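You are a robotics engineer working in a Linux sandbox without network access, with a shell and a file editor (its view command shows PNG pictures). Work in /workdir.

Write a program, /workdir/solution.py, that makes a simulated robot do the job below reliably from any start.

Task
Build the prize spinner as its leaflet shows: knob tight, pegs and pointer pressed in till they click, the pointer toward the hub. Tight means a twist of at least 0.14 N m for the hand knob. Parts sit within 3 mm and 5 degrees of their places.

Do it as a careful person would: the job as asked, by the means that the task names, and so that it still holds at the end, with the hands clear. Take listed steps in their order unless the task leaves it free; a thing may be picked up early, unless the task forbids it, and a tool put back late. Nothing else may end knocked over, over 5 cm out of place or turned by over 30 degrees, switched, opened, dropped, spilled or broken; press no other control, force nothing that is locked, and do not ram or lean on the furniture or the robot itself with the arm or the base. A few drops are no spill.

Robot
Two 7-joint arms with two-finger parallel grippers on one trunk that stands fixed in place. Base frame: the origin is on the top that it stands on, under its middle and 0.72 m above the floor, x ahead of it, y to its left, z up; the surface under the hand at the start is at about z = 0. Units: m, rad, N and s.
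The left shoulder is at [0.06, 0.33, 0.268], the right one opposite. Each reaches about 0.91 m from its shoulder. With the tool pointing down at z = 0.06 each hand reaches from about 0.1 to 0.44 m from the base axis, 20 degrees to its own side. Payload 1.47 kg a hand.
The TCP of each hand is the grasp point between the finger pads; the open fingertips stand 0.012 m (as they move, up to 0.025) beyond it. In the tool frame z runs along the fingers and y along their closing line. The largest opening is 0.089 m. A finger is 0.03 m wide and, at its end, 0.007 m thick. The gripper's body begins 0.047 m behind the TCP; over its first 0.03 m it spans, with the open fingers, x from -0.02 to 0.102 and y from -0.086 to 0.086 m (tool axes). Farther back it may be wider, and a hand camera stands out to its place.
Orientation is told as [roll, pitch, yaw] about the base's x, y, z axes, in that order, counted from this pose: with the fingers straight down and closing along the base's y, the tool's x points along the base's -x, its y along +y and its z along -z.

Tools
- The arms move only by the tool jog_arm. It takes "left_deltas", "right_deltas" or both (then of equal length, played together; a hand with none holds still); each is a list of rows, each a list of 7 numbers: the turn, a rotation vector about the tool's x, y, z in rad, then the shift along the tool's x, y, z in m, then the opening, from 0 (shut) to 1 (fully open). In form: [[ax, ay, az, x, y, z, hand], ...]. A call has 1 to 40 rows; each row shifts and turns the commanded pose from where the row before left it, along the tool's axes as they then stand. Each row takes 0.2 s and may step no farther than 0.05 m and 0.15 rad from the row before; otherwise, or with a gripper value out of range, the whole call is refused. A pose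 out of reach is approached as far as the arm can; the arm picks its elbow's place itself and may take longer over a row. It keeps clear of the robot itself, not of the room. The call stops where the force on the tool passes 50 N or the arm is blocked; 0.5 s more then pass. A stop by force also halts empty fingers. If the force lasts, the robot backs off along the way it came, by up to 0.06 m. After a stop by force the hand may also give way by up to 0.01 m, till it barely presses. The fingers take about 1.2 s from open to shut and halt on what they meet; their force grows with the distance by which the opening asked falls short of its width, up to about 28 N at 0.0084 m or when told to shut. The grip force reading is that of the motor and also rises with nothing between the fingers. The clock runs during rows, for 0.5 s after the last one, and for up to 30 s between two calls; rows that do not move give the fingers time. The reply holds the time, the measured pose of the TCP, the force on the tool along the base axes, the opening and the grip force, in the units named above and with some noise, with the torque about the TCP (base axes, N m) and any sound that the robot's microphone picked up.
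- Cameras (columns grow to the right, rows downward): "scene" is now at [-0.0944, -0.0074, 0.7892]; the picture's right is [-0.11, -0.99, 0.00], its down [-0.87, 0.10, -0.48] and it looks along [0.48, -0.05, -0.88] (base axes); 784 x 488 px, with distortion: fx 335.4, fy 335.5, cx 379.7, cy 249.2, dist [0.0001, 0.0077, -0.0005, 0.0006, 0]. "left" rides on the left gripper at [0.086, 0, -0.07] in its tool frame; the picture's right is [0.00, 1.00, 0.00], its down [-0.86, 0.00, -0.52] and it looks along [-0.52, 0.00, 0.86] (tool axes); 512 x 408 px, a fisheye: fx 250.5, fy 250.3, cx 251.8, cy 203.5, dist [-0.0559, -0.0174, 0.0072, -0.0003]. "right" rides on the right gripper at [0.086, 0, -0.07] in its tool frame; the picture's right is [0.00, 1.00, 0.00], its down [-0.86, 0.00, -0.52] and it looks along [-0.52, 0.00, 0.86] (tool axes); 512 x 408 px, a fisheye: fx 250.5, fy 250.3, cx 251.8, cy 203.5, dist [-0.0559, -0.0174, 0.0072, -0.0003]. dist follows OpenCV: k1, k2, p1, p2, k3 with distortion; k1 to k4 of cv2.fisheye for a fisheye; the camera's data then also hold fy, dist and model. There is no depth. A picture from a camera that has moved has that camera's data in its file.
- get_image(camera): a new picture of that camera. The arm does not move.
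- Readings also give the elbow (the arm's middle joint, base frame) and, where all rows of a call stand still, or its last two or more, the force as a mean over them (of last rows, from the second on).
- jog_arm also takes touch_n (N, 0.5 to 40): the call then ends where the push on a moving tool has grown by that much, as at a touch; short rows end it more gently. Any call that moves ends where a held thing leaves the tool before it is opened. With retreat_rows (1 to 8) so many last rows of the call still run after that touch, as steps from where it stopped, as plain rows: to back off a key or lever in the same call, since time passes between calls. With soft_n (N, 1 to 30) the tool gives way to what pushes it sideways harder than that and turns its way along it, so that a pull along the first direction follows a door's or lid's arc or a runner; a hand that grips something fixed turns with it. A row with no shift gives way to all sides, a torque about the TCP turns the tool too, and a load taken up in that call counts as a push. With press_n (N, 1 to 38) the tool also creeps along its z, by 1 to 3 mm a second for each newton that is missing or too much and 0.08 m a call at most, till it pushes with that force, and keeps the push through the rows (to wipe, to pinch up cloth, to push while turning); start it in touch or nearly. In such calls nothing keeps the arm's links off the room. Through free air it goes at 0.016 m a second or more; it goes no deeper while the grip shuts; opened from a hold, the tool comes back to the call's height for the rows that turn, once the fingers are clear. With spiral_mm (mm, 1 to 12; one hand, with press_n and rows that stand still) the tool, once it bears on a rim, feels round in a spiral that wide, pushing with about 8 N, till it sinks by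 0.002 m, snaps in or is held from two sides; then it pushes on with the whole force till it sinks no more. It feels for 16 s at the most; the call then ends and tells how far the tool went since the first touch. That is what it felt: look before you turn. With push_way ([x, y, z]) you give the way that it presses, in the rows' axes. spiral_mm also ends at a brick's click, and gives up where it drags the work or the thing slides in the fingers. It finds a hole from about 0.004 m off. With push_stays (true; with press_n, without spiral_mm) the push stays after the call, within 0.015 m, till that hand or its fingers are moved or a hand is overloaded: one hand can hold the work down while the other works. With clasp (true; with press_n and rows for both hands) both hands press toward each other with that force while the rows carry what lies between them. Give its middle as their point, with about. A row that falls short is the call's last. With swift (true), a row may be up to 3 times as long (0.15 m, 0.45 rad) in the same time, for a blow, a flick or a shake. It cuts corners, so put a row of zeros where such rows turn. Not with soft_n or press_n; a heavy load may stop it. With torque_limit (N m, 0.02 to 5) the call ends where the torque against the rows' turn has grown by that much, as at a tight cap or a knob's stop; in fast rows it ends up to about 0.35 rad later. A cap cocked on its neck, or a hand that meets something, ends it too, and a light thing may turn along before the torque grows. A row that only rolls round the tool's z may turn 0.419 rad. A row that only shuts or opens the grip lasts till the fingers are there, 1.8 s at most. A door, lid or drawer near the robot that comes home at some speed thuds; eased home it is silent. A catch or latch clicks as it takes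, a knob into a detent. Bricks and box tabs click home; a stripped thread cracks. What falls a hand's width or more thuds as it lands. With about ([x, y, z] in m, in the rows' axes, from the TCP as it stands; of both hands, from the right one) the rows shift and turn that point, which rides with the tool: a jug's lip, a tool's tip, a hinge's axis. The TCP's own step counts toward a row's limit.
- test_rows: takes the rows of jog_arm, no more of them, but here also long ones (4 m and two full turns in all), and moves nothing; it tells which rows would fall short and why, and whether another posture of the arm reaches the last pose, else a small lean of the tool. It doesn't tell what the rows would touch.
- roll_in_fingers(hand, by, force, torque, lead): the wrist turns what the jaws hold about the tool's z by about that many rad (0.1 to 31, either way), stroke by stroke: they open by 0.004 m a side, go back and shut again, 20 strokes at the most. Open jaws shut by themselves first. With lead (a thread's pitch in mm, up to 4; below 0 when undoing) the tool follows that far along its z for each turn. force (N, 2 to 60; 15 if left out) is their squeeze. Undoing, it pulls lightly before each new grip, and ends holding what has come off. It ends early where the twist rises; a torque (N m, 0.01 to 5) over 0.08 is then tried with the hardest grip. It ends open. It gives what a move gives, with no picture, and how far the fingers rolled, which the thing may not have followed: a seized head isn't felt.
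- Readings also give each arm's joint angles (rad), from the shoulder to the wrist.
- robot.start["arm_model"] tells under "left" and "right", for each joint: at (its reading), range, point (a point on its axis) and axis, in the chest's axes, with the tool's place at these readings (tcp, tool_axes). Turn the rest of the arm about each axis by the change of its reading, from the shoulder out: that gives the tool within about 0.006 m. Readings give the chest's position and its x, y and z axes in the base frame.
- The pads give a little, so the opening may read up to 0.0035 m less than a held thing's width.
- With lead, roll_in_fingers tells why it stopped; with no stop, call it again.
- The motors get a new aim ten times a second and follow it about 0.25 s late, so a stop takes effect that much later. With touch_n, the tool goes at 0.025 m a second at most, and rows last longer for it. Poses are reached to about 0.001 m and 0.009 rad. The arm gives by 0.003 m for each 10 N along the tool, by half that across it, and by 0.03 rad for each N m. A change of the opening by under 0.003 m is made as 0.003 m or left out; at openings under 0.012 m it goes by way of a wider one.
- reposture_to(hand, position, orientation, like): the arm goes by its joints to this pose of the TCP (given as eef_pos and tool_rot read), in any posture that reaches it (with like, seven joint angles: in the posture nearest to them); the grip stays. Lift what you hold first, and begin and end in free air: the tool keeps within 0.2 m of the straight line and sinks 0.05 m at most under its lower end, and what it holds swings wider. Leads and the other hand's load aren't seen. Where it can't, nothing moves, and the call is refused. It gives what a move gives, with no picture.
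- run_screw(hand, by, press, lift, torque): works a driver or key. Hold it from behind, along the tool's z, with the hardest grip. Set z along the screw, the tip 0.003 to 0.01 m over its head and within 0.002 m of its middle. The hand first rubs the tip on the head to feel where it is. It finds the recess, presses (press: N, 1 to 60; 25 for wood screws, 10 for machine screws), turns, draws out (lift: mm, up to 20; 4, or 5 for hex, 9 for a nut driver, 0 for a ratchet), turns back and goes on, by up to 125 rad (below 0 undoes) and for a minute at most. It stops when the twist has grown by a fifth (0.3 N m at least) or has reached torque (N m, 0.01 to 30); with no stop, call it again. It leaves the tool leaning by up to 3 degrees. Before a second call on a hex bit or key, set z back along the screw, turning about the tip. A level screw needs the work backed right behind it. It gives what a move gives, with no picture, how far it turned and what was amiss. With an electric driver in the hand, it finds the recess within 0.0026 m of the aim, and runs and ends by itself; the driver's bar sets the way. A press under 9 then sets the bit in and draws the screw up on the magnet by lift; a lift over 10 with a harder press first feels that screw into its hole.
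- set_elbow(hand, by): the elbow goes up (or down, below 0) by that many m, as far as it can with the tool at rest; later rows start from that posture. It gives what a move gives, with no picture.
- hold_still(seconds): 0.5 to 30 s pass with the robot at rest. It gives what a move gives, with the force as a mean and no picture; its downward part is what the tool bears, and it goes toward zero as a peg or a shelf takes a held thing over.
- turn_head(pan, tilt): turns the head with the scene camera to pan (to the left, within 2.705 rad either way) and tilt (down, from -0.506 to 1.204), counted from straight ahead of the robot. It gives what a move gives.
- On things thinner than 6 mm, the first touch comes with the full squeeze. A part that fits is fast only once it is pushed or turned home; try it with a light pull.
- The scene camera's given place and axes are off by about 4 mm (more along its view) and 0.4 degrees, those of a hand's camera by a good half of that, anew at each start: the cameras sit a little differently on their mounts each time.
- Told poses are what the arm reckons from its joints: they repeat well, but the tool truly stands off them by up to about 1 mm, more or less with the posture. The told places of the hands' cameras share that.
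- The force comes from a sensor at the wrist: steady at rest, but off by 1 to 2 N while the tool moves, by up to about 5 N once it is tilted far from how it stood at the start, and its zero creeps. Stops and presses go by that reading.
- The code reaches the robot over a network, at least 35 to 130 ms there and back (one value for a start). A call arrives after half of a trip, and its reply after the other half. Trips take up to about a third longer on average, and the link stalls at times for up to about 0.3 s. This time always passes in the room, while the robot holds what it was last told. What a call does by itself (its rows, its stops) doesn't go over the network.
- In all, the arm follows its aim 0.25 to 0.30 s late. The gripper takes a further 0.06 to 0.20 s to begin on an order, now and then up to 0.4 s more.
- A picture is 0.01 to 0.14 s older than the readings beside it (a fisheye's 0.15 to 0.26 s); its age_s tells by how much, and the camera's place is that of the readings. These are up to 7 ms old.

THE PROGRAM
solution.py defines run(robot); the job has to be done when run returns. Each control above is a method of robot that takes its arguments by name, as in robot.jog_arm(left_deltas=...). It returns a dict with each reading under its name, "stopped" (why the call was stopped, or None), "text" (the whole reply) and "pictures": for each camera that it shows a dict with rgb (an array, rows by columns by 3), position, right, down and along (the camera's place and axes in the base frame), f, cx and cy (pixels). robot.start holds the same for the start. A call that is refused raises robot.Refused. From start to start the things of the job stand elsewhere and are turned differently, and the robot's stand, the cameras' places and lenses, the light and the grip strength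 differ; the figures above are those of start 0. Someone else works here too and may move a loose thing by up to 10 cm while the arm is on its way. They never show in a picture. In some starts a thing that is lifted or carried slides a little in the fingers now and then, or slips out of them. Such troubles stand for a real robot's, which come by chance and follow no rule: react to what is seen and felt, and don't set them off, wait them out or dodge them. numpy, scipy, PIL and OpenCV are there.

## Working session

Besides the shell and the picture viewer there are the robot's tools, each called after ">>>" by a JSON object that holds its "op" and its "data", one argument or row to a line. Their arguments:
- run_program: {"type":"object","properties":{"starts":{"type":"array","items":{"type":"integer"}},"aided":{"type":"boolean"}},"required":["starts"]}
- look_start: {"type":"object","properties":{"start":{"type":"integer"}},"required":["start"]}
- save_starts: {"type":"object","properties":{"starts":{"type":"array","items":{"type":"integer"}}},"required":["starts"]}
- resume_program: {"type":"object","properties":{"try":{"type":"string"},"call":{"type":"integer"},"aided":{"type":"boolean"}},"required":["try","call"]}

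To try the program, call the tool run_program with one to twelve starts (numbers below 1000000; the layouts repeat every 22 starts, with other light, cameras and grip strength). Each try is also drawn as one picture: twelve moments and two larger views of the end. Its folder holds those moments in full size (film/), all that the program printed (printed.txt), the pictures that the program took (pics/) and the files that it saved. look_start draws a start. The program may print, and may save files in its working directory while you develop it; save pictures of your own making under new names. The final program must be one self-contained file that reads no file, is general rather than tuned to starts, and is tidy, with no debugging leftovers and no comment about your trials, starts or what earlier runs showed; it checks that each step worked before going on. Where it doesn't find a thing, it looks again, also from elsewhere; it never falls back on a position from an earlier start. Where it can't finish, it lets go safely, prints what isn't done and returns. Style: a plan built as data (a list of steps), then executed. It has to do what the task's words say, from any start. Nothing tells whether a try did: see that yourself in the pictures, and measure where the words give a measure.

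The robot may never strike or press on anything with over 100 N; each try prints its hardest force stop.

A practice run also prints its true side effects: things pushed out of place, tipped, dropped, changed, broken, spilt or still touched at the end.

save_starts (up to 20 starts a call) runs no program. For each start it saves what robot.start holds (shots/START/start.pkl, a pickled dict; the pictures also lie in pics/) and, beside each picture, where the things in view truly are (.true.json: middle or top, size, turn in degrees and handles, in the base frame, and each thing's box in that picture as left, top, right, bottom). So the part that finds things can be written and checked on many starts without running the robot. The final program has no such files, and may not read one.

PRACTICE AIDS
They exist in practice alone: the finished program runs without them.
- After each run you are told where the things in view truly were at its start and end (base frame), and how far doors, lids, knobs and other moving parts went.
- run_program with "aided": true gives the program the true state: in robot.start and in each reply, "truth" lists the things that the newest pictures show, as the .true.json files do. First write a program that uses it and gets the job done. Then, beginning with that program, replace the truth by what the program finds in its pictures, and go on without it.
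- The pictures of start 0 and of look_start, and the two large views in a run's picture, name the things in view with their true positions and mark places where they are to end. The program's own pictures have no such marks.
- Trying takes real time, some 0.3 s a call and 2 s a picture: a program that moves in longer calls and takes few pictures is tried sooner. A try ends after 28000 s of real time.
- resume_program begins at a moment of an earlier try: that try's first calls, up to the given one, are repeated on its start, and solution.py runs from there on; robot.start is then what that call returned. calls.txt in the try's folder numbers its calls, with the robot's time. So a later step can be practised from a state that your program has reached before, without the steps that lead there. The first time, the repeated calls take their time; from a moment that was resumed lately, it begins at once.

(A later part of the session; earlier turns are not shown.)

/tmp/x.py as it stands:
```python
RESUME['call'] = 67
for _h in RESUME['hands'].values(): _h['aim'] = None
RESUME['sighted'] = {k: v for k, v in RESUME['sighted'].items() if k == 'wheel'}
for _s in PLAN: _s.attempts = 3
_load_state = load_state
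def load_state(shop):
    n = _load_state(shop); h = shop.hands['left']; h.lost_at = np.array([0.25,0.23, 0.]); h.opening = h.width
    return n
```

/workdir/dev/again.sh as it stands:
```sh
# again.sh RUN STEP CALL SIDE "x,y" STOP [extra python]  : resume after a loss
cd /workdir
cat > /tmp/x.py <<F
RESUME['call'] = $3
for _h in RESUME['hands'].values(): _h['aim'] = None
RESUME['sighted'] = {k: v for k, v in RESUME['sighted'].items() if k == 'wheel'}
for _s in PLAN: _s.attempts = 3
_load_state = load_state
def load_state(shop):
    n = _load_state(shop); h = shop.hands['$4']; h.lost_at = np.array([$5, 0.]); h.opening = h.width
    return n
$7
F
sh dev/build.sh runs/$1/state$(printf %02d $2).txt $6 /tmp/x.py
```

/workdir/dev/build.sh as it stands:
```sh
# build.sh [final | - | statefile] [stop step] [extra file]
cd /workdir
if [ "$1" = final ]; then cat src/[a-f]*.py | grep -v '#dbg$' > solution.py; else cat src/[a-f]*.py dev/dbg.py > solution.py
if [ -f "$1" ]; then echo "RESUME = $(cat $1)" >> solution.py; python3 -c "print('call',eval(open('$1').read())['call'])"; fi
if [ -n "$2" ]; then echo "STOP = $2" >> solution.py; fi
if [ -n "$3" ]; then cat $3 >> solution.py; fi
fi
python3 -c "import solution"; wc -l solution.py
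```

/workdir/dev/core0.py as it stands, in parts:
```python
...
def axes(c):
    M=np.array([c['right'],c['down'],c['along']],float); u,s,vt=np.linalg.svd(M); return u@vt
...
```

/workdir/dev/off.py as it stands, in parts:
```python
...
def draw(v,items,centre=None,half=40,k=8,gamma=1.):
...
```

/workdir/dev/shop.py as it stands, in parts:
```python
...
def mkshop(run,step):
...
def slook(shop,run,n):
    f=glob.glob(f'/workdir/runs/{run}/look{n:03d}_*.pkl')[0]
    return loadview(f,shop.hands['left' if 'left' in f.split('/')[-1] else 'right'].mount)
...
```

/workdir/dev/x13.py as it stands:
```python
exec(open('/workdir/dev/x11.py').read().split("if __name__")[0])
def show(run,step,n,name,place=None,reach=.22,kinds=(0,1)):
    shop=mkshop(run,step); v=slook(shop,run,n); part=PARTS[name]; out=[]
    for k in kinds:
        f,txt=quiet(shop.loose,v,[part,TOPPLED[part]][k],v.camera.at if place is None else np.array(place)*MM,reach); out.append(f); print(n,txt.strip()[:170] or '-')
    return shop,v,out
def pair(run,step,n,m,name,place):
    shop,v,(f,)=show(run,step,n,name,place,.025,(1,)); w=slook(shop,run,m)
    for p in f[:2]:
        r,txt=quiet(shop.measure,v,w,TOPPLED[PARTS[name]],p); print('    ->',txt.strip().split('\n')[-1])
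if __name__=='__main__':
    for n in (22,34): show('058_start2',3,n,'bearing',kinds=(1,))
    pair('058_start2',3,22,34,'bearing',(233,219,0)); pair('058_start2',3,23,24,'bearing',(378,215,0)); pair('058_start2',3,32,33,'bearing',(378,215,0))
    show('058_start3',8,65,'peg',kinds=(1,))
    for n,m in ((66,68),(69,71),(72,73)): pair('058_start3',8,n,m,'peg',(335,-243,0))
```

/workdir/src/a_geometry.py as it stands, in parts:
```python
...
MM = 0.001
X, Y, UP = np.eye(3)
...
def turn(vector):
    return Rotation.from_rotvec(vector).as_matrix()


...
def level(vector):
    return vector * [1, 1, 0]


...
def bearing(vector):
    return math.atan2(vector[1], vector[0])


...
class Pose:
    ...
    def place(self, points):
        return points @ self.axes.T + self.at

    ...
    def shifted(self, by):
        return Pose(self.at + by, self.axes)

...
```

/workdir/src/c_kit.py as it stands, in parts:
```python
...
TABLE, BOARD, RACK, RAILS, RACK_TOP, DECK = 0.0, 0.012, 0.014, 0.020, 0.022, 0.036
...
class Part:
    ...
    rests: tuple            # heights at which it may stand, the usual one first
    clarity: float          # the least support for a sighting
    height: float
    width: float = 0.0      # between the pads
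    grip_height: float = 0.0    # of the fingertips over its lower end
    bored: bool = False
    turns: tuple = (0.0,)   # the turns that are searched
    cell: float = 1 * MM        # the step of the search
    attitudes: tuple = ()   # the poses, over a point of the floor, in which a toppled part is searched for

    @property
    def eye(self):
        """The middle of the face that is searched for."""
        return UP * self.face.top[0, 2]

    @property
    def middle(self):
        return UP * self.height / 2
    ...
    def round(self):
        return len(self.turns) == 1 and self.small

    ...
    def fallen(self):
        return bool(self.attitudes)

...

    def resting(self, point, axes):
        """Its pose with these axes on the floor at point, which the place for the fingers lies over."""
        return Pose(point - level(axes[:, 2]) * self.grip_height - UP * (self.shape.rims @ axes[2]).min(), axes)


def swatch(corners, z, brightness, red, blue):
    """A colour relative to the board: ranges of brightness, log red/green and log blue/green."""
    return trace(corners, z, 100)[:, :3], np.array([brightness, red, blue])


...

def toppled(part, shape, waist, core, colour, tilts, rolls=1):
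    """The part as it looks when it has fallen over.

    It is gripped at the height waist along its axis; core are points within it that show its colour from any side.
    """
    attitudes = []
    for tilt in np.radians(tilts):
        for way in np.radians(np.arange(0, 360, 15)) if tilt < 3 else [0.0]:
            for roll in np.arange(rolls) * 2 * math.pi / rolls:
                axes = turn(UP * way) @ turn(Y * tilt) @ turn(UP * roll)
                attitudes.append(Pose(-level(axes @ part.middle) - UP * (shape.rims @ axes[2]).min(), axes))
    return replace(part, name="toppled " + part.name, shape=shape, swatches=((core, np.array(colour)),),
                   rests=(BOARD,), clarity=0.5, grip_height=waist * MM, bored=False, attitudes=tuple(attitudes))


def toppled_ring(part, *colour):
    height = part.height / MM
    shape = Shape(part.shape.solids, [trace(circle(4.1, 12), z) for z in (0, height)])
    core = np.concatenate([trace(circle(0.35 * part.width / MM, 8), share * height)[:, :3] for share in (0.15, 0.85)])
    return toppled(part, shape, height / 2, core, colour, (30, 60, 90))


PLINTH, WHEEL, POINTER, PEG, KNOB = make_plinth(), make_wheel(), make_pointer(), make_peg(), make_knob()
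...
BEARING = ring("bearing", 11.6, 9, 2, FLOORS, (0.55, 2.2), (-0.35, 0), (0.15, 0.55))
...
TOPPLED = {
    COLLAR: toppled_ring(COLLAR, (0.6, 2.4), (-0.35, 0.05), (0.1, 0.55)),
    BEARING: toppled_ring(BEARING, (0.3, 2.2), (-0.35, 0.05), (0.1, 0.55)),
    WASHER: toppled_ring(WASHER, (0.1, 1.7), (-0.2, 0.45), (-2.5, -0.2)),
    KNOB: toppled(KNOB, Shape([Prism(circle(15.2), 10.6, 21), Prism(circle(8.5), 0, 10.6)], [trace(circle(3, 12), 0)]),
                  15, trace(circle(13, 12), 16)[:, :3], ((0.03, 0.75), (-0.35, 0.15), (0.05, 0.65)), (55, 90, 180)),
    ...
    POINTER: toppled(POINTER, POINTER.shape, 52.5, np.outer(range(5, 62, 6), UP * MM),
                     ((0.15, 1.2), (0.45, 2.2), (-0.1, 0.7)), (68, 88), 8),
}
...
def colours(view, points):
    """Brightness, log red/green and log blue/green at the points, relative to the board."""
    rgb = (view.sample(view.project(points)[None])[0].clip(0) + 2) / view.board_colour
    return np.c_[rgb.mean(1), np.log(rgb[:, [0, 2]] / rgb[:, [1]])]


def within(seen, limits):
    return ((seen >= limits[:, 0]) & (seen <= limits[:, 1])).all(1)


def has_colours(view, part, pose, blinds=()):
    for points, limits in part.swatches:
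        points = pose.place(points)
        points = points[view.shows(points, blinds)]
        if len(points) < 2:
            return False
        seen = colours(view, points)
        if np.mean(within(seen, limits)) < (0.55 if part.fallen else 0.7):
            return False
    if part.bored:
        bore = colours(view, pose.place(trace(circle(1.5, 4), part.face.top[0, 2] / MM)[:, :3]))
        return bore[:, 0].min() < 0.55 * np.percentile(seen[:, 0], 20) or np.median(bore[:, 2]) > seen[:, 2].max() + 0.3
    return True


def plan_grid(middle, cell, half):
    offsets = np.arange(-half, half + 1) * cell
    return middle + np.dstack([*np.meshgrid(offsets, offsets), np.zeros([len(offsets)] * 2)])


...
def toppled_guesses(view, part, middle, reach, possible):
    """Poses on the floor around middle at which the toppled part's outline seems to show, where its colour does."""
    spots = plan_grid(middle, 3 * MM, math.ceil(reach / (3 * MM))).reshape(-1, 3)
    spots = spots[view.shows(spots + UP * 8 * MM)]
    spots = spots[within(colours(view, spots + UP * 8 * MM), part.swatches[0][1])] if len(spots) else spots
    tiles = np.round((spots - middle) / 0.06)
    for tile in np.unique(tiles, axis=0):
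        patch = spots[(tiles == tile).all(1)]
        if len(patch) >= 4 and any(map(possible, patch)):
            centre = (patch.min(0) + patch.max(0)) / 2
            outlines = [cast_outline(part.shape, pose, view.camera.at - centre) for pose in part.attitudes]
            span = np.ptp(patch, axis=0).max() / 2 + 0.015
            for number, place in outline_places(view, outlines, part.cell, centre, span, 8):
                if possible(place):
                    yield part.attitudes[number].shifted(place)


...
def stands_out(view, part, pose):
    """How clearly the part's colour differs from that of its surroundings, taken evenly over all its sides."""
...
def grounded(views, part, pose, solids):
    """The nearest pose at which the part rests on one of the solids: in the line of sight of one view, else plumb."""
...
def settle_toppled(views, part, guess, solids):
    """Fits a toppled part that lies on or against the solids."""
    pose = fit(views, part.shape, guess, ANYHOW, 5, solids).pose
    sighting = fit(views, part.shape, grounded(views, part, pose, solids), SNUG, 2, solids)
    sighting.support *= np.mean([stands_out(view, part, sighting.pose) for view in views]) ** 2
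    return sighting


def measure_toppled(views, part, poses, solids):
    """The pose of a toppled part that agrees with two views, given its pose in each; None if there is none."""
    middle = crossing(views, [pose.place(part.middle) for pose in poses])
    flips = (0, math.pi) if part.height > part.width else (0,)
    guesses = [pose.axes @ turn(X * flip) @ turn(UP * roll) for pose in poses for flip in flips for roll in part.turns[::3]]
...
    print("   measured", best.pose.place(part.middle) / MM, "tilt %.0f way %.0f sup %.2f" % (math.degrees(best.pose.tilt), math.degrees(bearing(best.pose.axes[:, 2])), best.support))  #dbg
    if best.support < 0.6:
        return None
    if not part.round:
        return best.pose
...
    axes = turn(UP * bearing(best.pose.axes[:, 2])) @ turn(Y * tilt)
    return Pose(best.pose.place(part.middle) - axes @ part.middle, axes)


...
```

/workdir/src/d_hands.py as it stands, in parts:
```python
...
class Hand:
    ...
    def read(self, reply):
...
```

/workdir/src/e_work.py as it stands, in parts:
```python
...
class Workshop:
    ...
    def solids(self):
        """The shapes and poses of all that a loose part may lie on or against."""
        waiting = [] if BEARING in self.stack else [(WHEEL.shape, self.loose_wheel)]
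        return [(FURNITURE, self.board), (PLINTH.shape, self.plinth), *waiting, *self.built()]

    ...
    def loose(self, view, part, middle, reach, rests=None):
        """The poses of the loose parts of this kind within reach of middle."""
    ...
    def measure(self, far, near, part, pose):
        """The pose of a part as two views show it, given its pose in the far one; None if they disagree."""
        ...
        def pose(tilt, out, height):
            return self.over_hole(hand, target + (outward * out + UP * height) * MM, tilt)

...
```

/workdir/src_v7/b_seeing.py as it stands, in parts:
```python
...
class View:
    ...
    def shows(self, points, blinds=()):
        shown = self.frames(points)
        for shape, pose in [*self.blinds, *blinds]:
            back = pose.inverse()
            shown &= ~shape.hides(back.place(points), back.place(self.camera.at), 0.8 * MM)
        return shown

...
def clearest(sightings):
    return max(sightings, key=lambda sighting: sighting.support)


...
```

```bash
cd /workdir; D='survey|follow|plinth yaw|found peg|found pointer|twist' python3 dev/sum.py runs/059_start1 | cut -c1-130 | head -70; sh dev/again.sh 058_start2 3 67 left 0.25,0.23 4
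```

```text
== screw the knob tight (call 0, look 0, t 352)
 T look 0 [329, -216, 200] []
 found toppled knob [(309.9, -253, 34.5, 0.88, 179)]
 T look 1 [304, -224, 179] []
 found toppled knob [(310.1, -253.2, 35.1, 0.92, 179)]
 grasp: 2 free 0
 T look 2 [310, -253, 80] [('knob', 309, -253, 23, 180)]
 found toppled knob [(311.1, -252.8, 34.8, 0.85, 176)]
 measured [309.99 -252.85 24.03] tilt 178 way -177 sup 0.82
 grasp: 2 free 0
 gripped 0.03 [0.40 0.75 -6.68]
 T look 3 [310, -252, 37] [('knob', 309, -252, 23, 180)]
 centred by 0.67
   > t0.7/-0.3 t2.8/0.2 t3.5/-0.4 t4.6/-0.3
 lay out: lean 1.05 tilt 3.14 False
 put back [0.08 -0.32 1.06] stopped in row 7 (right hand): the force on the tool changed by as much as was asked; the commanded po
 T look 4 [394, -329, 180] []
 found toppled knob [(388.7, -360, 35.4, 0.94, 179)]
 grasp: 31 free 0
 T look 5 [389, -374, 80] [('knob', 388, -360, 23, 180)]
 found toppled knob [(388.5, -359.9, 34.7, 0.84, 179)]
 measured [388.68 -360.02 25.48] tilt 179 way 42 sup 0.89
 grasp: 31 free 0
 gripped 0.03 [0.34 -0.41 -8.74]
 T look 6 [389, -374, 37] [('knob', 389, -360, 23, 180)]
 centred by -0.21
   > t0.0/-0.6 t1.9/-1.4 t2.9/-1.3 t3.6/-1.6
 lay out: lean -0.55 tilt 1.54 True
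 put back [0.42 -0.04 1.52] stopped in row 7 (right hand): the force on the tool changed by as much as was asked; the commanded po
 T look 7 [393, -330, 180] []
 found toppled knob [(392, -365.8, 18.8, 0.88, 56)]
 grasp: 6 free 0
 resync right [-0.25 -1.2 -1.7] [0.00 0.00 0.00]
 T look 8 [391, -353, 88] [('knob', 391, -359, 28, 95)]
 measured [391.53 -357.66 26.05] tilt 57 way 94 sup 0.68
 grasp: 6 free 0
 gripped 0.03 [0.65 0.58 -8.47]
 T look 9 [392, -353, 45] [('knob', 392, -359, 28, 95)]
 centred by -0.71
   > t1.1/-0.6 t3.2/-0.9 t4.2/-0.8 t4.9/-0.8
 lay out: lean 0.96 tilt 0.00 False
 put back [0.23 0.53 2.71] stopped in row 7 (right hand): the force on the tool changed by as much as was asked; the commanded pos
 T look 10 [394, -330, 180] []
 found toppled knob [(386.1, -365, 18.7, 0.93, 57)]
 grasp: 6 free 0
 T look 11 [385, -353, 88] [('knob', 385, -357, 25, 55)]
 found toppled knob [(386, -362.1, 17.6, 0.92, 39)]
 measured [385.51 -356.76 25.65] tilt 56 way 93 sup 0.92
 grasp: 6 free 0
 gripped 0.03 [-0.22 0.08 -7.77]
 T look 12 [385, -353, 45] [('knob', 385, -357, 25, 55)]
 centred by 0.35
   > t1.6/-0.1 t3.8/-0.3 t4.6/-0.3 t5.8/-0.1
 lay out: lean 0.96 tilt 0.01 False
 put back [0.48 -0.70 1.38] stopped in row 7 (right hand): the force on the tool changed by as much as was asked; the commanded po
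 T look 13 [394, -330, 180] []
 found knob [(388.9, -358.1, 12, 0.85)]
 found knob [(388.9, -358.1, 12, 0.85)]
 grasp: 36 free 0
 T look 14 [388, -358, 77] [('knob', 388, -359, 23, 0)]
 found knob [(389.2, -358, 12, 0.71)]
 foot [388.85 -358.19 12.48]
 found knob [(389.2, -358, 12, 0.71)]
 grasp: 36 free 0
 gripped 0.03 [0.23 0.29 0.9]
 T look 15 [389, -358, 47] [('knob', 388, -358, 23, 1)]
 centred by -0.36
 hold knob [0.64 -0. 0.00] [0. 0. 0.] sup 0.66 42 tw 0.65
 T look 16 [270, -71, 147] [('washer', 271, -72, 88, 0), ('knob', 271, -72, 124, 1)]
 hold knob [-0.16 0. -0.00] [0. 0. 0.] sup 0.77 42 tw -0.16
call 55
1936 solution.py
```

>>> {"op": "resume_program", "data": {
  "try": "058_start2",
  "call": 67,
  "aided": true
}}

```text
start 2: the program ran to its end; ended at 1026 s after 435 calls; force stops 0; side effects: none; picture: runs/060_start2/film.png
truly, at the start (base frame, m): spinner plinth middle [0.323, -0.092, 0.055], turned -90.0 degrees; axle collar middle [0.249, 0.313, 0.019], turned -90.0 degrees; thrust bearing middle [0.249, 0.238, 0.017], turned -90.0 degrees; thick washer middle [0.388, -0.41, 0.022], turned -90.0 degrees; painted wheel middle [0.422, 0.261, 0.026], turned -90.0 degrees; wheel peg middle [0.243, -0.237, 0.029], turned 0.0 degrees; wheel peg middle [0.243, -0.295, 0.029], turned 0.0 degrees; wheel peg middle [0.243, -0.353, 0.029], turned 0.0 degrees; wheel peg middle [0.243, -0.411, 0.029], turned 0.0 degrees; wheel peg middle [0.303, -0.237, 0.029], turned 0.0 degrees; wheel peg middle [0.303, -0.295, 0.029], turned 0.0 degrees; wheel peg middle [0.303, -0.353, 0.029], turned 0.0 degrees; wheel peg middle [0.303, -0.411, 0.029], turned 0.0 degrees; hand knob middle [0.388, -0.332, 0.023], turned 0.0 degrees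; wheel pointer middle [0.387, -0.252, 0.046], turned -90.0 degrees; spinner board middle [0.364, -0.042, 0.013], turned -90.0 degrees
truly, at the end (base frame, m): spinner plinth middle [0.323, -0.092, 0.055], turned -90.0 degrees; axle collar middle [0.299, -0.092, 0.043], turned -96.0 degrees; thrust bearing middle [0.298, -0.092, 0.055], turned -96.0 degrees; thick washer middle [0.388, -0.41, 0.022], turned -90.0 degrees; painted wheel middle [0.422, 0.261, 0.026], turned -90.0 degrees; wheel peg middle [0.243, -0.237, 0.029], turned 0.0 degrees; wheel peg middle [0.243, -0.295, 0.029], turned 0.0 degrees; wheel peg middle [0.243, -0.353, 0.029], turned 0.0 degrees; wheel peg middle [0.243, -0.411, 0.029], turned 0.0 degrees; wheel peg middle [0.303, -0.237, 0.029], turned 0.0 degrees; wheel peg middle [0.303, -0.295, 0.029], turned 0.0 degrees; wheel peg middle [0.303, -0.353, 0.029], turned 0.0 degrees; wheel peg middle [0.303, -0.411, 0.029], turned 0.0 degrees; hand knob middle [0.388, -0.332, 0.023], turned 0.0 degrees; wheel pointer middle [0.387, -0.252, 0.046], turned -90.0 degrees; spinner board middle [0.364, -0.042, 0.013], turned -90.0 degrees
```

```bash
cd /workdir; D='survey|follow|plinth yaw|found peg|found pointer|twist' python3 dev/sum.py runs/060_start2 | cut -c1-130 | head -50
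```

```text
== put the bearing on the axle (call 0, look 0, t 101)
 T look 0 [280, 233, 200] []
 found toppled bearing [(231.4, 216.3, 22.8, 0.81, 86), (373.2, 218.3, 21.4, 0.76, 61)]
 T look 1 [270, 244, 180] []
 T look 2 [389, 243, 180] []
 found toppled bearing [(382.9, 213.8, 23.5, 0.73, 87)]
 grasp: 3 free 1
 T look 3 [373, 223, 80] []
 found toppled bearing [(384.2, 214, 21.4, 0.63, 58), (396.8, 227.2, 20.5, 0.61, 58)]
 measured [380.53 217.91 23.50] tilt 57 way 135 sup 0.27
 T look 4 [352, 390, 200] []
 found toppled bearing [(527.9, 300.5, 8.8, 0.7, 63), (446.9, 291.6, 22.2, 0.7, 61), (378.6, 223.5, 20.9, 0.58, 60)]
 T look 5 [400, 330, 180] []
 T look 6 [400, 319, 180] []
 found toppled bearing [(459.9, 291.7, 22.9, 0.82, 91), (470.7, 302.8, 23.5, 0.57, 93)]
 grasp: 3 free 3
 T look 7 [457, 295, 80] []
 measured [456.56 295.21 22.55] tilt 93 way 138 sup 0.21
 T look 8 [394, 249, 181] []
 found toppled bearing [(383.3, 214.4, 22.6, 0.81, 87)]
 grasp: 3 free 4
 T look 9 [374, 224, 80] []
 found toppled bearing [(396.7, 226.6, 21.8, 0.77, 58), (376.2, 207.6, 21.6, 0.49, 61), (383.6, 214.8, 20.7, 0.45, 61)]
 measured [387.90 226.14 24.63] tilt 83 way 132 sup 0.44
 T look 10 [360, 205, 200] []
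 found toppled bearing [(385.9, 218.7, 25.1, 0.74, 103), (458.8, 291.5, 24.7, 0.72, 103)]
 T look 11 [394, 249, 180] []
 found toppled bearing [(383.3, 213.7, 23, 0.78, 87)]
 grasp: 3 free 5
 T look 12 [386, 211, 79] []
 measured [380.14 217.73 24.07] tilt 83 way 135 sup 0.28
 T look 13 [401, 325, 180] []
 found toppled bearing [(455.4, 287, 22.5, 0.8, 92), (470.8, 302.9, 22.8, 0.68, 93)]
 grasp: 4 free 6
 T look 14 [446, 297, 79] []
 measured [451.45 289.89 23.43] tilt 94 way 135 sup 0.33
 T look 15 [358, 22, 199] []
 found toppled bearing [(299.5, -121.4, 46.9, 0.75, 98), (295.2, -79.7, 70.2, 0.72, 30)]
 T look 16 [331, -108, 179] []
 found toppled bearing [(290.6, -102.5, 87.1, 0.68, 18)]
 grasp: 24 free 7
 T look 17 [280, -104, 143] []
 found toppled bearing [(311.5, -94.7, 79.4, 0.59, 23), (304.5, -89, 60, 0.47, 88)]
 measured [299.73 -92.97 57.52] tilt 31 way 9 sup 0.25
 T look 18 [322, -64, 180] []
 found toppled bearing [(288.5, -93.6, 87.8, 0.69, 13)]
 grasp: 30 free 8
 T look 19 [297, -95, 144] []
 found toppled bearing [(307.6, -91, 66.8, 0.45, 26)]
 measured [298.64 -89.87 59.21] tilt 30 way -7 sup 0.17
```

```bash
cd /workdir && cat > /tmp/p1.py <<'E'
exec(open('/workdir/dev/x13.py').read().split("if __name__=='__main__':\n    for n in (22")[0])
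shop=mkshop('058_start2',3); K=TOPPLED[BEARING]; ims=[]
ax=turn(UP*np.radians(49))@turn(Y*math.pi/2); P=Pose(np.array([.233,.219,.0236])-ax@K.middle,ax)
for n in (0,1):
    v=slook(shop,'060_start2',n); s=settle_toppled([v],K,P,shop.solids())
    print(s.support,stands_out(v,K,s.pose),has_colours(v,K,s.pose,shop.solids()),colours(v,s.pose.place(K.swatches[0][0])).T)
    ims.append(draw(v,[(K.shape,s.pose)],P.at,25,8))
cv2.imwrite('/workdir/v/a.png',np.hstack(ims)[:,:,::-1])
E
python3 /tmp/p1.py; D='survey|follow|plinth yaw|found peg|found pointer|twist' python3 dev/sum.py runs/060_start2 | grep -B9 -A12 "gripped 0.02" | cut -c1-130 | head -32
```

```text
0.7847174406051636 1.0 True [[ 0.83  0.62  0.64  0.71  0.76  0.82  0.93  1.08  1.46  1.43  1.02  0.8   0.76  0.82  0.81  0.62  0.72  0.74  0.74  0.78  0.8   0.85  0.93  1.13  1.51  1.45  0.99  0.79  0.82  1.13  1.23  0.96]
 [-0.13 -0.08 -0.09 -0.11 -0.12 -0.13 -0.14 -0.15 -0.15 -0.15 -0.12 -0.09 -0.08 -0.09 -0.08 -0.09  0.01 -0.03 -0.06 -0.1  -0.11 -0.13 -0.13 -0.14 -0.16 -0.14 -0.1  -0.05 -0.03 -0.06 -0.1  -0.02]
 [ 0.28  0.22  0.23  0.25  0.27  0.3   0.31  0.31  0.3   0.3   0.27  0.21  0.2   0.21  0.22  0.23 -0.18  0.03  0.11  0.2   0.24  0.29  0.3   0.29  0.29  0.26  0.21  0.14  0.08 -0.02 -0.1  -0.19]]
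0.841644287109375 1.0 True [[ 1.17  0.95  0.93  0.92  0.92  0.92  0.93  1.12  1.37  1.42  0.93  0.73  0.73  0.9   1.35  1.39  1.14  0.89  0.89  0.9   0.9   0.9   0.88  1.07  1.36  1.3   0.89  0.69  0.69  0.87  1.33  1.39]
 [-0.16 -0.16 -0.15 -0.16 -0.16 -0.15 -0.15 -0.16 -0.16 -0.15 -0.11 -0.06 -0.05 -0.1  -0.14 -0.16 -0.12 -0.13 -0.13 -0.14 -0.14 -0.14 -0.14 -0.13 -0.14 -0.15 -0.1  -0.05 -0.05 -0.1  -0.14 -0.13]
 [ 0.32  0.31  0.31  0.29  0.29  0.3   0.31  0.32  0.33  0.32  0.26  0.19  0.19  0.26  0.31  0.34  0.25  0.25  0.27  0.29  0.29  0.29  0.29  0.29  0.29  0.32  0.24  0.16  0.17  0.24  0.29  0.26]]
 T look 137 [380, 218, 79] []
 found toppled bearing [(383.9, 214.7, 20.9, 0.64, 55)]
 measured [380.37 217.90 23.49] tilt 87 way 135 sup 0.27
 T look 138 [270, 243, 179] []
 found toppled bearing [(231.4, 216.9, 23.8, 0.91, 80)]
 grasp: 6 free 58
 T look 139 [240, 227, 82] [('bearing', 233, 219, 23, 90)]
 measured [234.28 220.26 25.06] tilt 80 way 48 sup 0.64
 grasp: 6 free 58
 gripped 0.02 [-0.19 0.03 -9.46]
 T look 140 [240, 227, 40] [('bearing', 233, 219, 23, 90)]
 centred by 0.01
   > t1.1/0.0 t2.0/0.1 t3.0/-0.1 t4.7/-0.1
 lay out: lean -0.55 tilt 1.02 False
 put back [0.17 -0.87 2.31] stopped in row 7 (left hand): the force on the tool changed by as much as was asked; the commanded pos
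 T look 141 [400, 106, 180] []
 found bearing [(398.6, 90.5, 12, 0.94)]
 found bearing [(398.6, 90.5, 12, 0.94)]
 grasp: 36 free 0
 T look 142 [398, 91, 65] [('bearing', 398, 90, 17, 180)]
 found bearing [(398.8, 90.3, 12, 0.83)]
 foot [398.54 90.37 12.36]
 found bearing [(398.8, 90.3, 12, 0.83)]
 grasp: 36 free 0
 gripped 0.02 [-0.10 0.55 0.]
 T look 143 [399, 91, 39] [('bearing', 399, 91, 17, 180)]
 centred by -0.51
 hold bearing [-0.70 0. -0.00] [0. -0.34 0.] sup 0.84 45 tw -0.65
 T look 144 [299, -92, 139] [('bearing', 298, -93, 117, 179)]
 hold bearing [-0.05 0. -0.00] [0. -0.13 -0.] sup 0.88 43 tw -0.04
   > #0(0.4,0.6)-0.8/0.4 #0(0.4,0.6)-1.8/0.2 #0(0.2,0.5)-3.1/0.0
 lowered to [0.29 0.25 15.51] [0.7 0.9 0.2]
```

View /workdir/v/a.png

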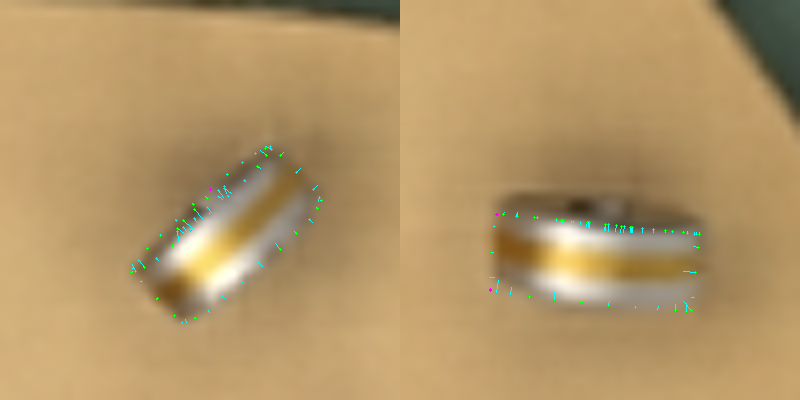

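```bash
cd /workdir && cat > /tmp/p1.py <<'E'
exec(open('/workdir/dev/x13.py').read().split("if __name__=='__main__':\n    for n in (22")[0])
shop=mkshop('058_start2',3); K=TOPPLED[BEARING]; ims=[]
v=slook(shop,'060_start2',1); mid=np.array([.234,.219,.012])
spots = plan_grid(mid, 3 * MM, 9).reshape(-1, 3); ok=within(colours(v, spots + UP * 8 * MM), K.swatches[0][1]); print(ok.sum())
for g in toppled_guesses(v,K,mid,.025,np.any):
    p=grounded([v],K,g,shop.solids()); s=settle_toppled([v],K,p,shop.solids())
    print(g.place(K.middle)/MM,round(np.degrees(g.tilt)),round(np.degrees(bearing(g.axes[:,2]))),has_colours(v,K,p,shop.solids()),'%.2f'%s.support,s.pose.place(K.middle)/MM,round(np.degrees(s.pose.tilt)))
E
python3 /tmp/p1.py
```

```text
17
[210.  219.   23.5] 90 180 False 0.05 [210.29 217.06  23.69] 86
[210.  208.   23.5] 90 180 False 0.04 [210.21 207.87  23.34] 86
[210.  247.   23.5] 90 180 False 0.05 [210.35 246.09  23.98] 86
[233.  219.   23.5] 90 45 False 0.82 [233.31 219.16  24.11] 90
[228.   214.    24.21] 60 45 False 0.53 [228.87 213.32  25.04] 72
[229.  223.   23.5] 90 45 False 0.73 [230.31 224.39  23.04] 80
[241.  228.   23.5] 90 60 False 0.43 [238.58 225.75  24.09] 79
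[236.  232.   23.5] 90 60 False 0.21 [234.87 229.2   23.68] 89
```

```bash
cd /workdir && cat >> /tmp/p1.py <<'E'
    if s.support>.8: print(p.at/MM, colours(v,p.place(K.swatches[0][0])).T, v.shows(p.place(K.swatches[0][0]),shop.solids()).mean(), has_colours(v,K,s.pose,shop.solids()))
E
python3 /tmp/p1.py | sed -n 5,9p
```

```text
[233.  219.   23.5] 90 45 False 0.82 [233.31 219.16  24.11] 90
[229.87 216.    22.52] [[ 0.64  0.51  0.49  0.55  0.72  0.83  0.84  0.75  0.84  0.9   0.62  0.54  0.51  0.5   0.52  0.3   0.84  0.59  0.58  0.69  0.8   0.87  0.85  0.99  1.21  1.31  0.78  0.52  0.47  0.56  0.97  1.1 ]
 [-0.07 -0.01 -0.01 -0.08 -0.14 -0.15 -0.14 -0.15 -0.14 -0.12 -0.04  0.01  0.03  0.03  0.02  0.05  0.02  0.08  0.07 -0.01 -0.08 -0.11 -0.12 -0.1  -0.09 -0.09  0.    0.12  0.18  0.12  0.01 -0.03]
 [ 0.2   0.01  0.04  0.16  0.25  0.29  0.3   0.29  0.3   0.27  0.14  0.04 -0.02 -0.06 -0.02 -0.13 -0.31 -0.49 -0.48 -0.11  0.1   0.21  0.21  0.21  0.15  0.12 -0.07 -0.41 -0.69 -0.62 -0.24 -0.19]] 1.0 False
[228.   214.    24.21] 60 45 False 0.53 [228.87 213.32  25.04] 72
```

```bash
cd /workdir && python3 - <<'E'
def rep(a,b):
    global s
    assert s.count(a)==1,(a,s.count(a))
    s=s.replace(a,b)
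p='src/c_kit.py'; s=open(p).read()
rep('''    attitudes: tuple = ()   # the poses, over a point of the floor, in which a toppled part is searched for
''','''    tilts: tuple = ()       # those that are searched, if it has toppled
''')
rep("return bool(self.attitudes)","return bool(self.tilts)")
rep('''    def resting(self, point, axes):
        """Its pose with these axes on the floor at point, which the place for the fingers lies over."""
        return Pose(point - level(axes[:, 2]) * self.grip_height - UP * (self.shape.rims @ axes[2]).min(), axes)
''','''    def resting(self, point, axes):
        """Its pose with these axes on the floor at point, which the place for the fingers lies over."""
        return Pose(point - level(axes[:, 2]) * self.grip_height - UP * (self.shape.rims @ axes[2]).min(), axes)

    def attitudes(self, ways, tilts):
        """Its axes when it is tilted these ways by these angles, and rolled about itself."""
        return [turn(UP * way) @ turn(Y * tilt) @ turn(UP * roll)
                for tilt in tilts for way in (ways if 0 < tilt < 3 else ways[:1]) for roll in self.turns[::4]]
''')
a=s.index('    attitudes = []\n'); b=s.index('def toppled_ring')
s=s[:a]+'''    return replace(part, name="toppled " + part.name, shape=shape, swatches=((core, np.array(colour)),),
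                   rests=(BOARD,), clarity=0.5, grip_height=waist * MM, bored=False, tilts=tuple(np.radians(tilts)))


'''+s[b:]
rep("colour, tilts, rolls=1):","colour, tilts):")
rep("(68, 88), 8),","(68, 88)),")
rep("(0.55 if part.fallen else 0.7)","(0.4 if part.fallen else 0.7)")
rep('''    tiles = np.round((spots - middle) / 0.06)
''','''    poses = [part.resting(np.zeros(3), axes) for axes in part.attitudes(np.radians(np.arange(0, 360, 15)), part.tilts)]
    poses = [pose.shifted(-level(pose.place(part.middle))) for pose in poses]
    tiles = np.round((spots - middle) / 0.06)
''')
rep("view.camera.at - centre) for pose in part.attitudes]","view.camera.at - centre) for pose in poses]")
rep("yield part.attitudes[number].shifted(place)","yield poses[number].shifted(place)")
rep('''    flips = (0, math.pi) if part.height > part.width else (0,)
    guesses = [pose.axes @ turn(X * flip) @ turn(UP * roll) for pose in poses for flip in flips for roll in part.turns[::3]]
    best = clearest(settle_toppled(views, part, Pose(middle - axes @ part.middle, axes), solids) for axes in guesses)
''','''    ways, tilts = [bearing(side * pose.axes[:, 2]) for pose in poses for side in (1, -1)], (0.0, *part.tilts)
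    best = clearest(settle_toppled(views, part, Pose(middle - axes @ part.middle, axes), solids)
                    for axes in part.attitudes(ways, tilts))
''')
rep('''    tilt = min([0.0] + [pose.tilt for pose in part.attitudes], key=lambda tilt: abs(tilt - best.pose.tilt))
    axes = turn(UP * bearing(best.pose.axes[:, 2])) @ turn(Y * tilt)
''','''    axes, = part.attitudes([bearing(best.pose.axes[:, 2])], [min(tilts, key=lambda tilt: abs(tilt - best.pose.tilt))])
''')
open(p,'w').write(s)
E
sh dev/again.sh 058_start3 8 317 right 0.31,-0.2 12; cat > /tmp/p1.py <<'E'
exec(open('/workdir/dev/x13.py').read().split("if __name__=='__main__':\n    for n in (22")[0])
shop=mkshop('058_start1',7)
for n in (7,10):
    V=[slook(shop,'059_start1',k) for k in (n,n+1)]; f=shop.loose(V[0],TOPPLED[KNOB],np.array([.39,-.36,0]),.025); t=time.time(); shop.measure(*V,TOPPLED[KNOB],f[0]); print(time.time()-t)
E
python3 /tmp/p1.py
```

```text
call 245
1936 solution.py
    found toppled knob [(392.0, -365.8, 18.8, 0.86, 56)]
    found toppled knob [(391.2, -370.2, 28.0, 0.79, 97)]
   measured [ 391.62 -357.38   24.95] tilt 56 way 94 sup 0.72
0.6768300533294678
    found toppled knob [(386.1, -365.0, 18.7, 0.93, 57), (385.2, -335.0, 21.2, 0.52, 63)]
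    found toppled knob [(386.0, -362.0, 17.6, 0.92, 39)]
   measured [ 385.51 -356.77   25.65] tilt 56 way 93 sup 0.92
0.6605706214904785
```

>>> {"op": "resume_program", "data": {
  "try": "058_start3",
  "call": 317,
  "aided": true
}}

```text
start 3: the program ran to its end; ended at 1264 s after 328 calls; force stops 0; side effects: none; picture: runs/061_start3/film.png
truly, at the start (base frame, m): spinner plinth middle [0.299, -0.072, 0.055], turned -91.0 degrees; axle collar middle [0.229, 0.334, 0.019], turned -91.0 degrees; thrust bearing middle [0.228, 0.259, 0.017], turned -91.0 degrees; thick washer middle [0.359, -0.391, 0.022], turned -91.0 degrees; painted wheel middle [0.402, 0.28, 0.026], turned -91.0 degrees; wheel peg middle [0.217, -0.216, 0.029], turned -1.0 degrees; wheel peg middle [0.216, -0.274, 0.029], turned -1.0 degrees; wheel peg middle [0.215, -0.332, 0.029], turned -1.0 degrees; wheel peg middle [0.214, -0.39, 0.029], turned -1.0 degrees; wheel peg middle [0.277, -0.217, 0.029], turned -1.0 degrees; wheel peg middle [0.276, -0.275, 0.029], turned -1.0 degrees; wheel peg middle [0.275, -0.333, 0.029], turned -1.0 degrees; wheel peg middle [0.274, -0.391, 0.029], turned -1.0 degrees; hand knob middle [0.36, -0.313, 0.023], turned -1.0 degrees; wheel pointer middle [0.36, -0.233, 0.046], turned -91.0 degrees; spinner board middle [0.339, -0.023, 0.013], turned -91.0 degrees
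truly, at the end (base frame, m): spinner plinth middle [0.302, -0.02, 0.055], turned -101.0 degrees; axle collar middle [0.278, -0.015, 0.043], turned -105.0 degrees; thrust bearing middle [0.278, -0.015, 0.054], turned -105.0 degrees; thick washer middle [0.278, -0.015, 0.088], turned -25.0 degrees; painted wheel middle [0.278, -0.015, 0.072], turned -12.0 degrees; wheel peg middle [0.217, -0.216, 0.029], turned -1.0 degrees; wheel peg middle [0.344, -0.06, 0.076], turned 98.0 degrees; wheel peg middle [0.215, -0.332, 0.029], turned -1.0 degrees; wheel peg middle [0.214, -0.39, 0.029], turned -1.0 degrees; wheel peg middle [0.277, -0.217, 0.029], turned 11.0 degrees; wheel peg middle [0.356, 0.0, 0.076], turned -157.0 degrees; wheel peg middle [0.333, -0.245, 0.018], turned -24.0 degrees; wheel peg middle [0.274, -0.391, 0.029], turned -1.0 degrees; hand knob middle [0.277, -0.015, 0.102], turned -105.0 degrees; wheel pointer middle [0.36, -0.233, 0.046], turned -90.0 degrees; spinner board middle [0.339, -0.023, 0.013], turned -91.0 degrees
```

```bash
cd /workdir; D='survey|follow|plinth yaw|found pointer|twist|centred|rim|^   >' python3 dev/sum.py runs/061_start3 | cut -c1-130 | head -90
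```

```text
== press in peg 1 (call 0, look 0, t 686)
 T look 0 [324, -173, 200] []
 found peg [(275.8, -217.1, 14, 1, 0), (215.7, -215.9, 14, 1, 0), (215, -273.9, 14, 1, 0)]
 found toppled peg [(276.5, -219.2, 52.2, 0.94, 172), (217.2, -216.3, 52.6, 0.75, 177), (217.1, -273.2, 53.6, 0.75, 176), (297.3, 
 T look 1 [282, -153, 180] []
 found peg [(297.5, -179.6, 12, 0.94, 0)]
 found peg [(276.4, -217.1, 14, 1, 0), (297.6, -179.6, 12, 0.94, 0)]
 grasp: 0 free 0
 grasp: 36 free 0
 T look 2 [274, -41, 210] []
 T look 3 [274, 15, 210] []
 found toppled peg [(297.5, -177.9, 40.6, 0.78, 177), (276.8, -218.6, 52.7, 0.58, 169)]
 found peg [(276.4, -217.1, 14, 1, 0), (297.6, -179.6, 12, 0.92, 0)]
 grasp: 30 free 0
 T look 4 [296, -179, 85] [('peg', 297, -179, 27, 180)]
 measured [296.86 -177.52 26.12] tilt 178 way 133 sup 0.78
 grasp: 9 free 0
 gripped 0.01 [0.23 0.32 -7.92]
 T look 5 [297, -177, 38] [('peg', 298, -179, 27, 180)]
 lay out: lean 1.05 tilt 3.14 False
 put back [-0.01 0.31 -1.97] stopped in row 7 (right hand): the force on the tool changed by as much as was asked; the commanded p
 T look 6 [399, -330, 181] []
 found toppled peg [(394.4, -358.6, 40.7, 0.7, 175)]
 grasp: 31 free 0
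 T look 7 [393, -375, 86] [('peg', 394, -359, 27, 180)]
 found toppled peg [(393.2, -358.2, 41.6, 0.79, 177)]
 measured [393.00 -359.43 23.61] tilt 3 way -93 sup 0.65
 grasp: 30 free 0
 gripped 0.01 [-0.00 0.43 -8.71]
 T look 8 [393, -359, 45] [('peg', 394, -359, 27, 180)]
 lay out: lean -0.00 tilt 0.00 False
 put back [0.31 -0.13 -2.35] stopped in row 7 (right hand): the force on the tool changed by as much as was asked; the commanded p
 T look 9 [399, -328, 180] []
 found peg [(394.5, -359.5, 14, 0.87, 0)]
 found peg [(394.5, -359.1, 12, 0.94, 0)]
 grasp: 36 free 0
 T look 10 [398, -357, 86] [('peg', 395, -358, 27, 180)]
 found toppled peg [(395.6, -358.1, 42.3, 0.63, 174)]
 found peg [(394.7, -359.1, 12, 0.96, 0)]
 grasp: 31 free 0
 T look 11 [394, -373, 88] [('peg', 395, -358, 27, 180)]
 found toppled peg [(393.9, -356.8, 41.7, 0.8, 177)]
 measured [394.08 -358.68 26.04] tilt 3 way -83 sup 0.64
 grasp: 30 free 0
 gripped 0.01 [0.81 -0.11 -9.24]
 T look 12 [395, -359, 47] [('peg', 395, -358, 27, 180)]
 lay out: lean -0.00 tilt 0.00 False
 put back [0.63 -0.04 0.12] stopped in row 7 (right hand): the force on the tool changed by as much as was asked; the commanded po
 T look 13 [398, -329, 180] []
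 found peg [(394.7, -358.6, 12, 0.83, 0)]
 grasp: 36 free 0
 T look 14 [398, -356, 83] [('peg', 395, -358, 27, 180)]
 found toppled peg [(395.9, -357.1, 40.7, 0.66, 174)]
 grasp: 31 free 0
 T look 15 [394, -373, 86] [('peg', 395, -358, 27, 180)]
 found toppled peg [(394.7, -356.5, 42.1, 0.68, 176)]
 measured [394.75 -357.72 25.39] tilt 4 way -113 sup 0.57
 T look 16 [401, -343, 200] []
 found peg [(273.8, -390.5, 14, 1, 0), (214.7, -273.2, 14, 1, 0), (275.8, -216.4, 14, 1, 0), (214.3, -331.5, 14, 1, 0), (215.4, -2
 found toppled peg [(276.7, -390.4, 51.7, 0.85, 173), (341.8, -224.9, 16.5, 0.8, 82), (198.6, -257, 27.8, 0.7, 84), (394.9, -357, 
 T look 17 [329, -208, 179] []
 found toppled peg [(338.8, -222.8, 18, 0.6, 92), (331.5, -252.7, 43, 0.46, 174)]
 found peg [(276.4, -216.9, 14, 1, 0)]
 grasp: 1 free 1
 T look 18 [328, -238, 69] [('peg', 333, -244, 18, 90), ('pointer', 360, -233, 46, 0)]
 measured [339.30 -236.27 16.34] tilt 90 way -88 sup 0.41
 T look 19 [399, -329, 179] []
 found peg [(394.9, -358.2, 12, 0.85, 0)]
 grasp: 36 free 2
 T look 20 [392, -356, 84] [('peg', 395, -358, 27, 180)]
 found toppled peg [(395.7, -357.2, 41.6, 0.64, 175)]
 grasp: 31 free 2
 T look 21 [395, -349, 86] [('peg', 395, -358, 27, 180)]
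 measured [395.15 -356.52 27.00] tilt 178 way 65 sup 0.73
 grasp: 31 free 2
 gripped 0.01 [-0.18 0.42 -8.80]
 T look 22 [395, -347, 38] [('peg', 395, -358, 27, 180)]
 lay out: lean -0.55 tilt 3.14 False
 put back [0.02 0.08 -1.31] stopped in row 7 (right hand): the force on the tool changed by as much as was asked; the commanded po
 T look 23 [399, -329, 180] []
 found peg [(394.5, -360.4, 12, 0.94, 0)]
 found peg [(394.6, -360.4, 12, 0.98, 0)]
 grasp: 36 free 0
 T look 24 [398, -358, 84] [('peg', 395, -359, 27, 180)]
 found toppled peg [(395.4, -358.7, 40.5, 0.66, 175)]
 found peg [(394.6, -360.4, 12, 0.98, 0)]
 grasp: 31 free 0
 T look 25 [394, -373, 86] [('peg', 395, -359, 27, 180)]
 found toppled peg [(394.1, -357.8, 40.9, 0.73, 176)]
 measured [394.17 -359.64 24.54] tilt 3 way -91 sup 0.74
```

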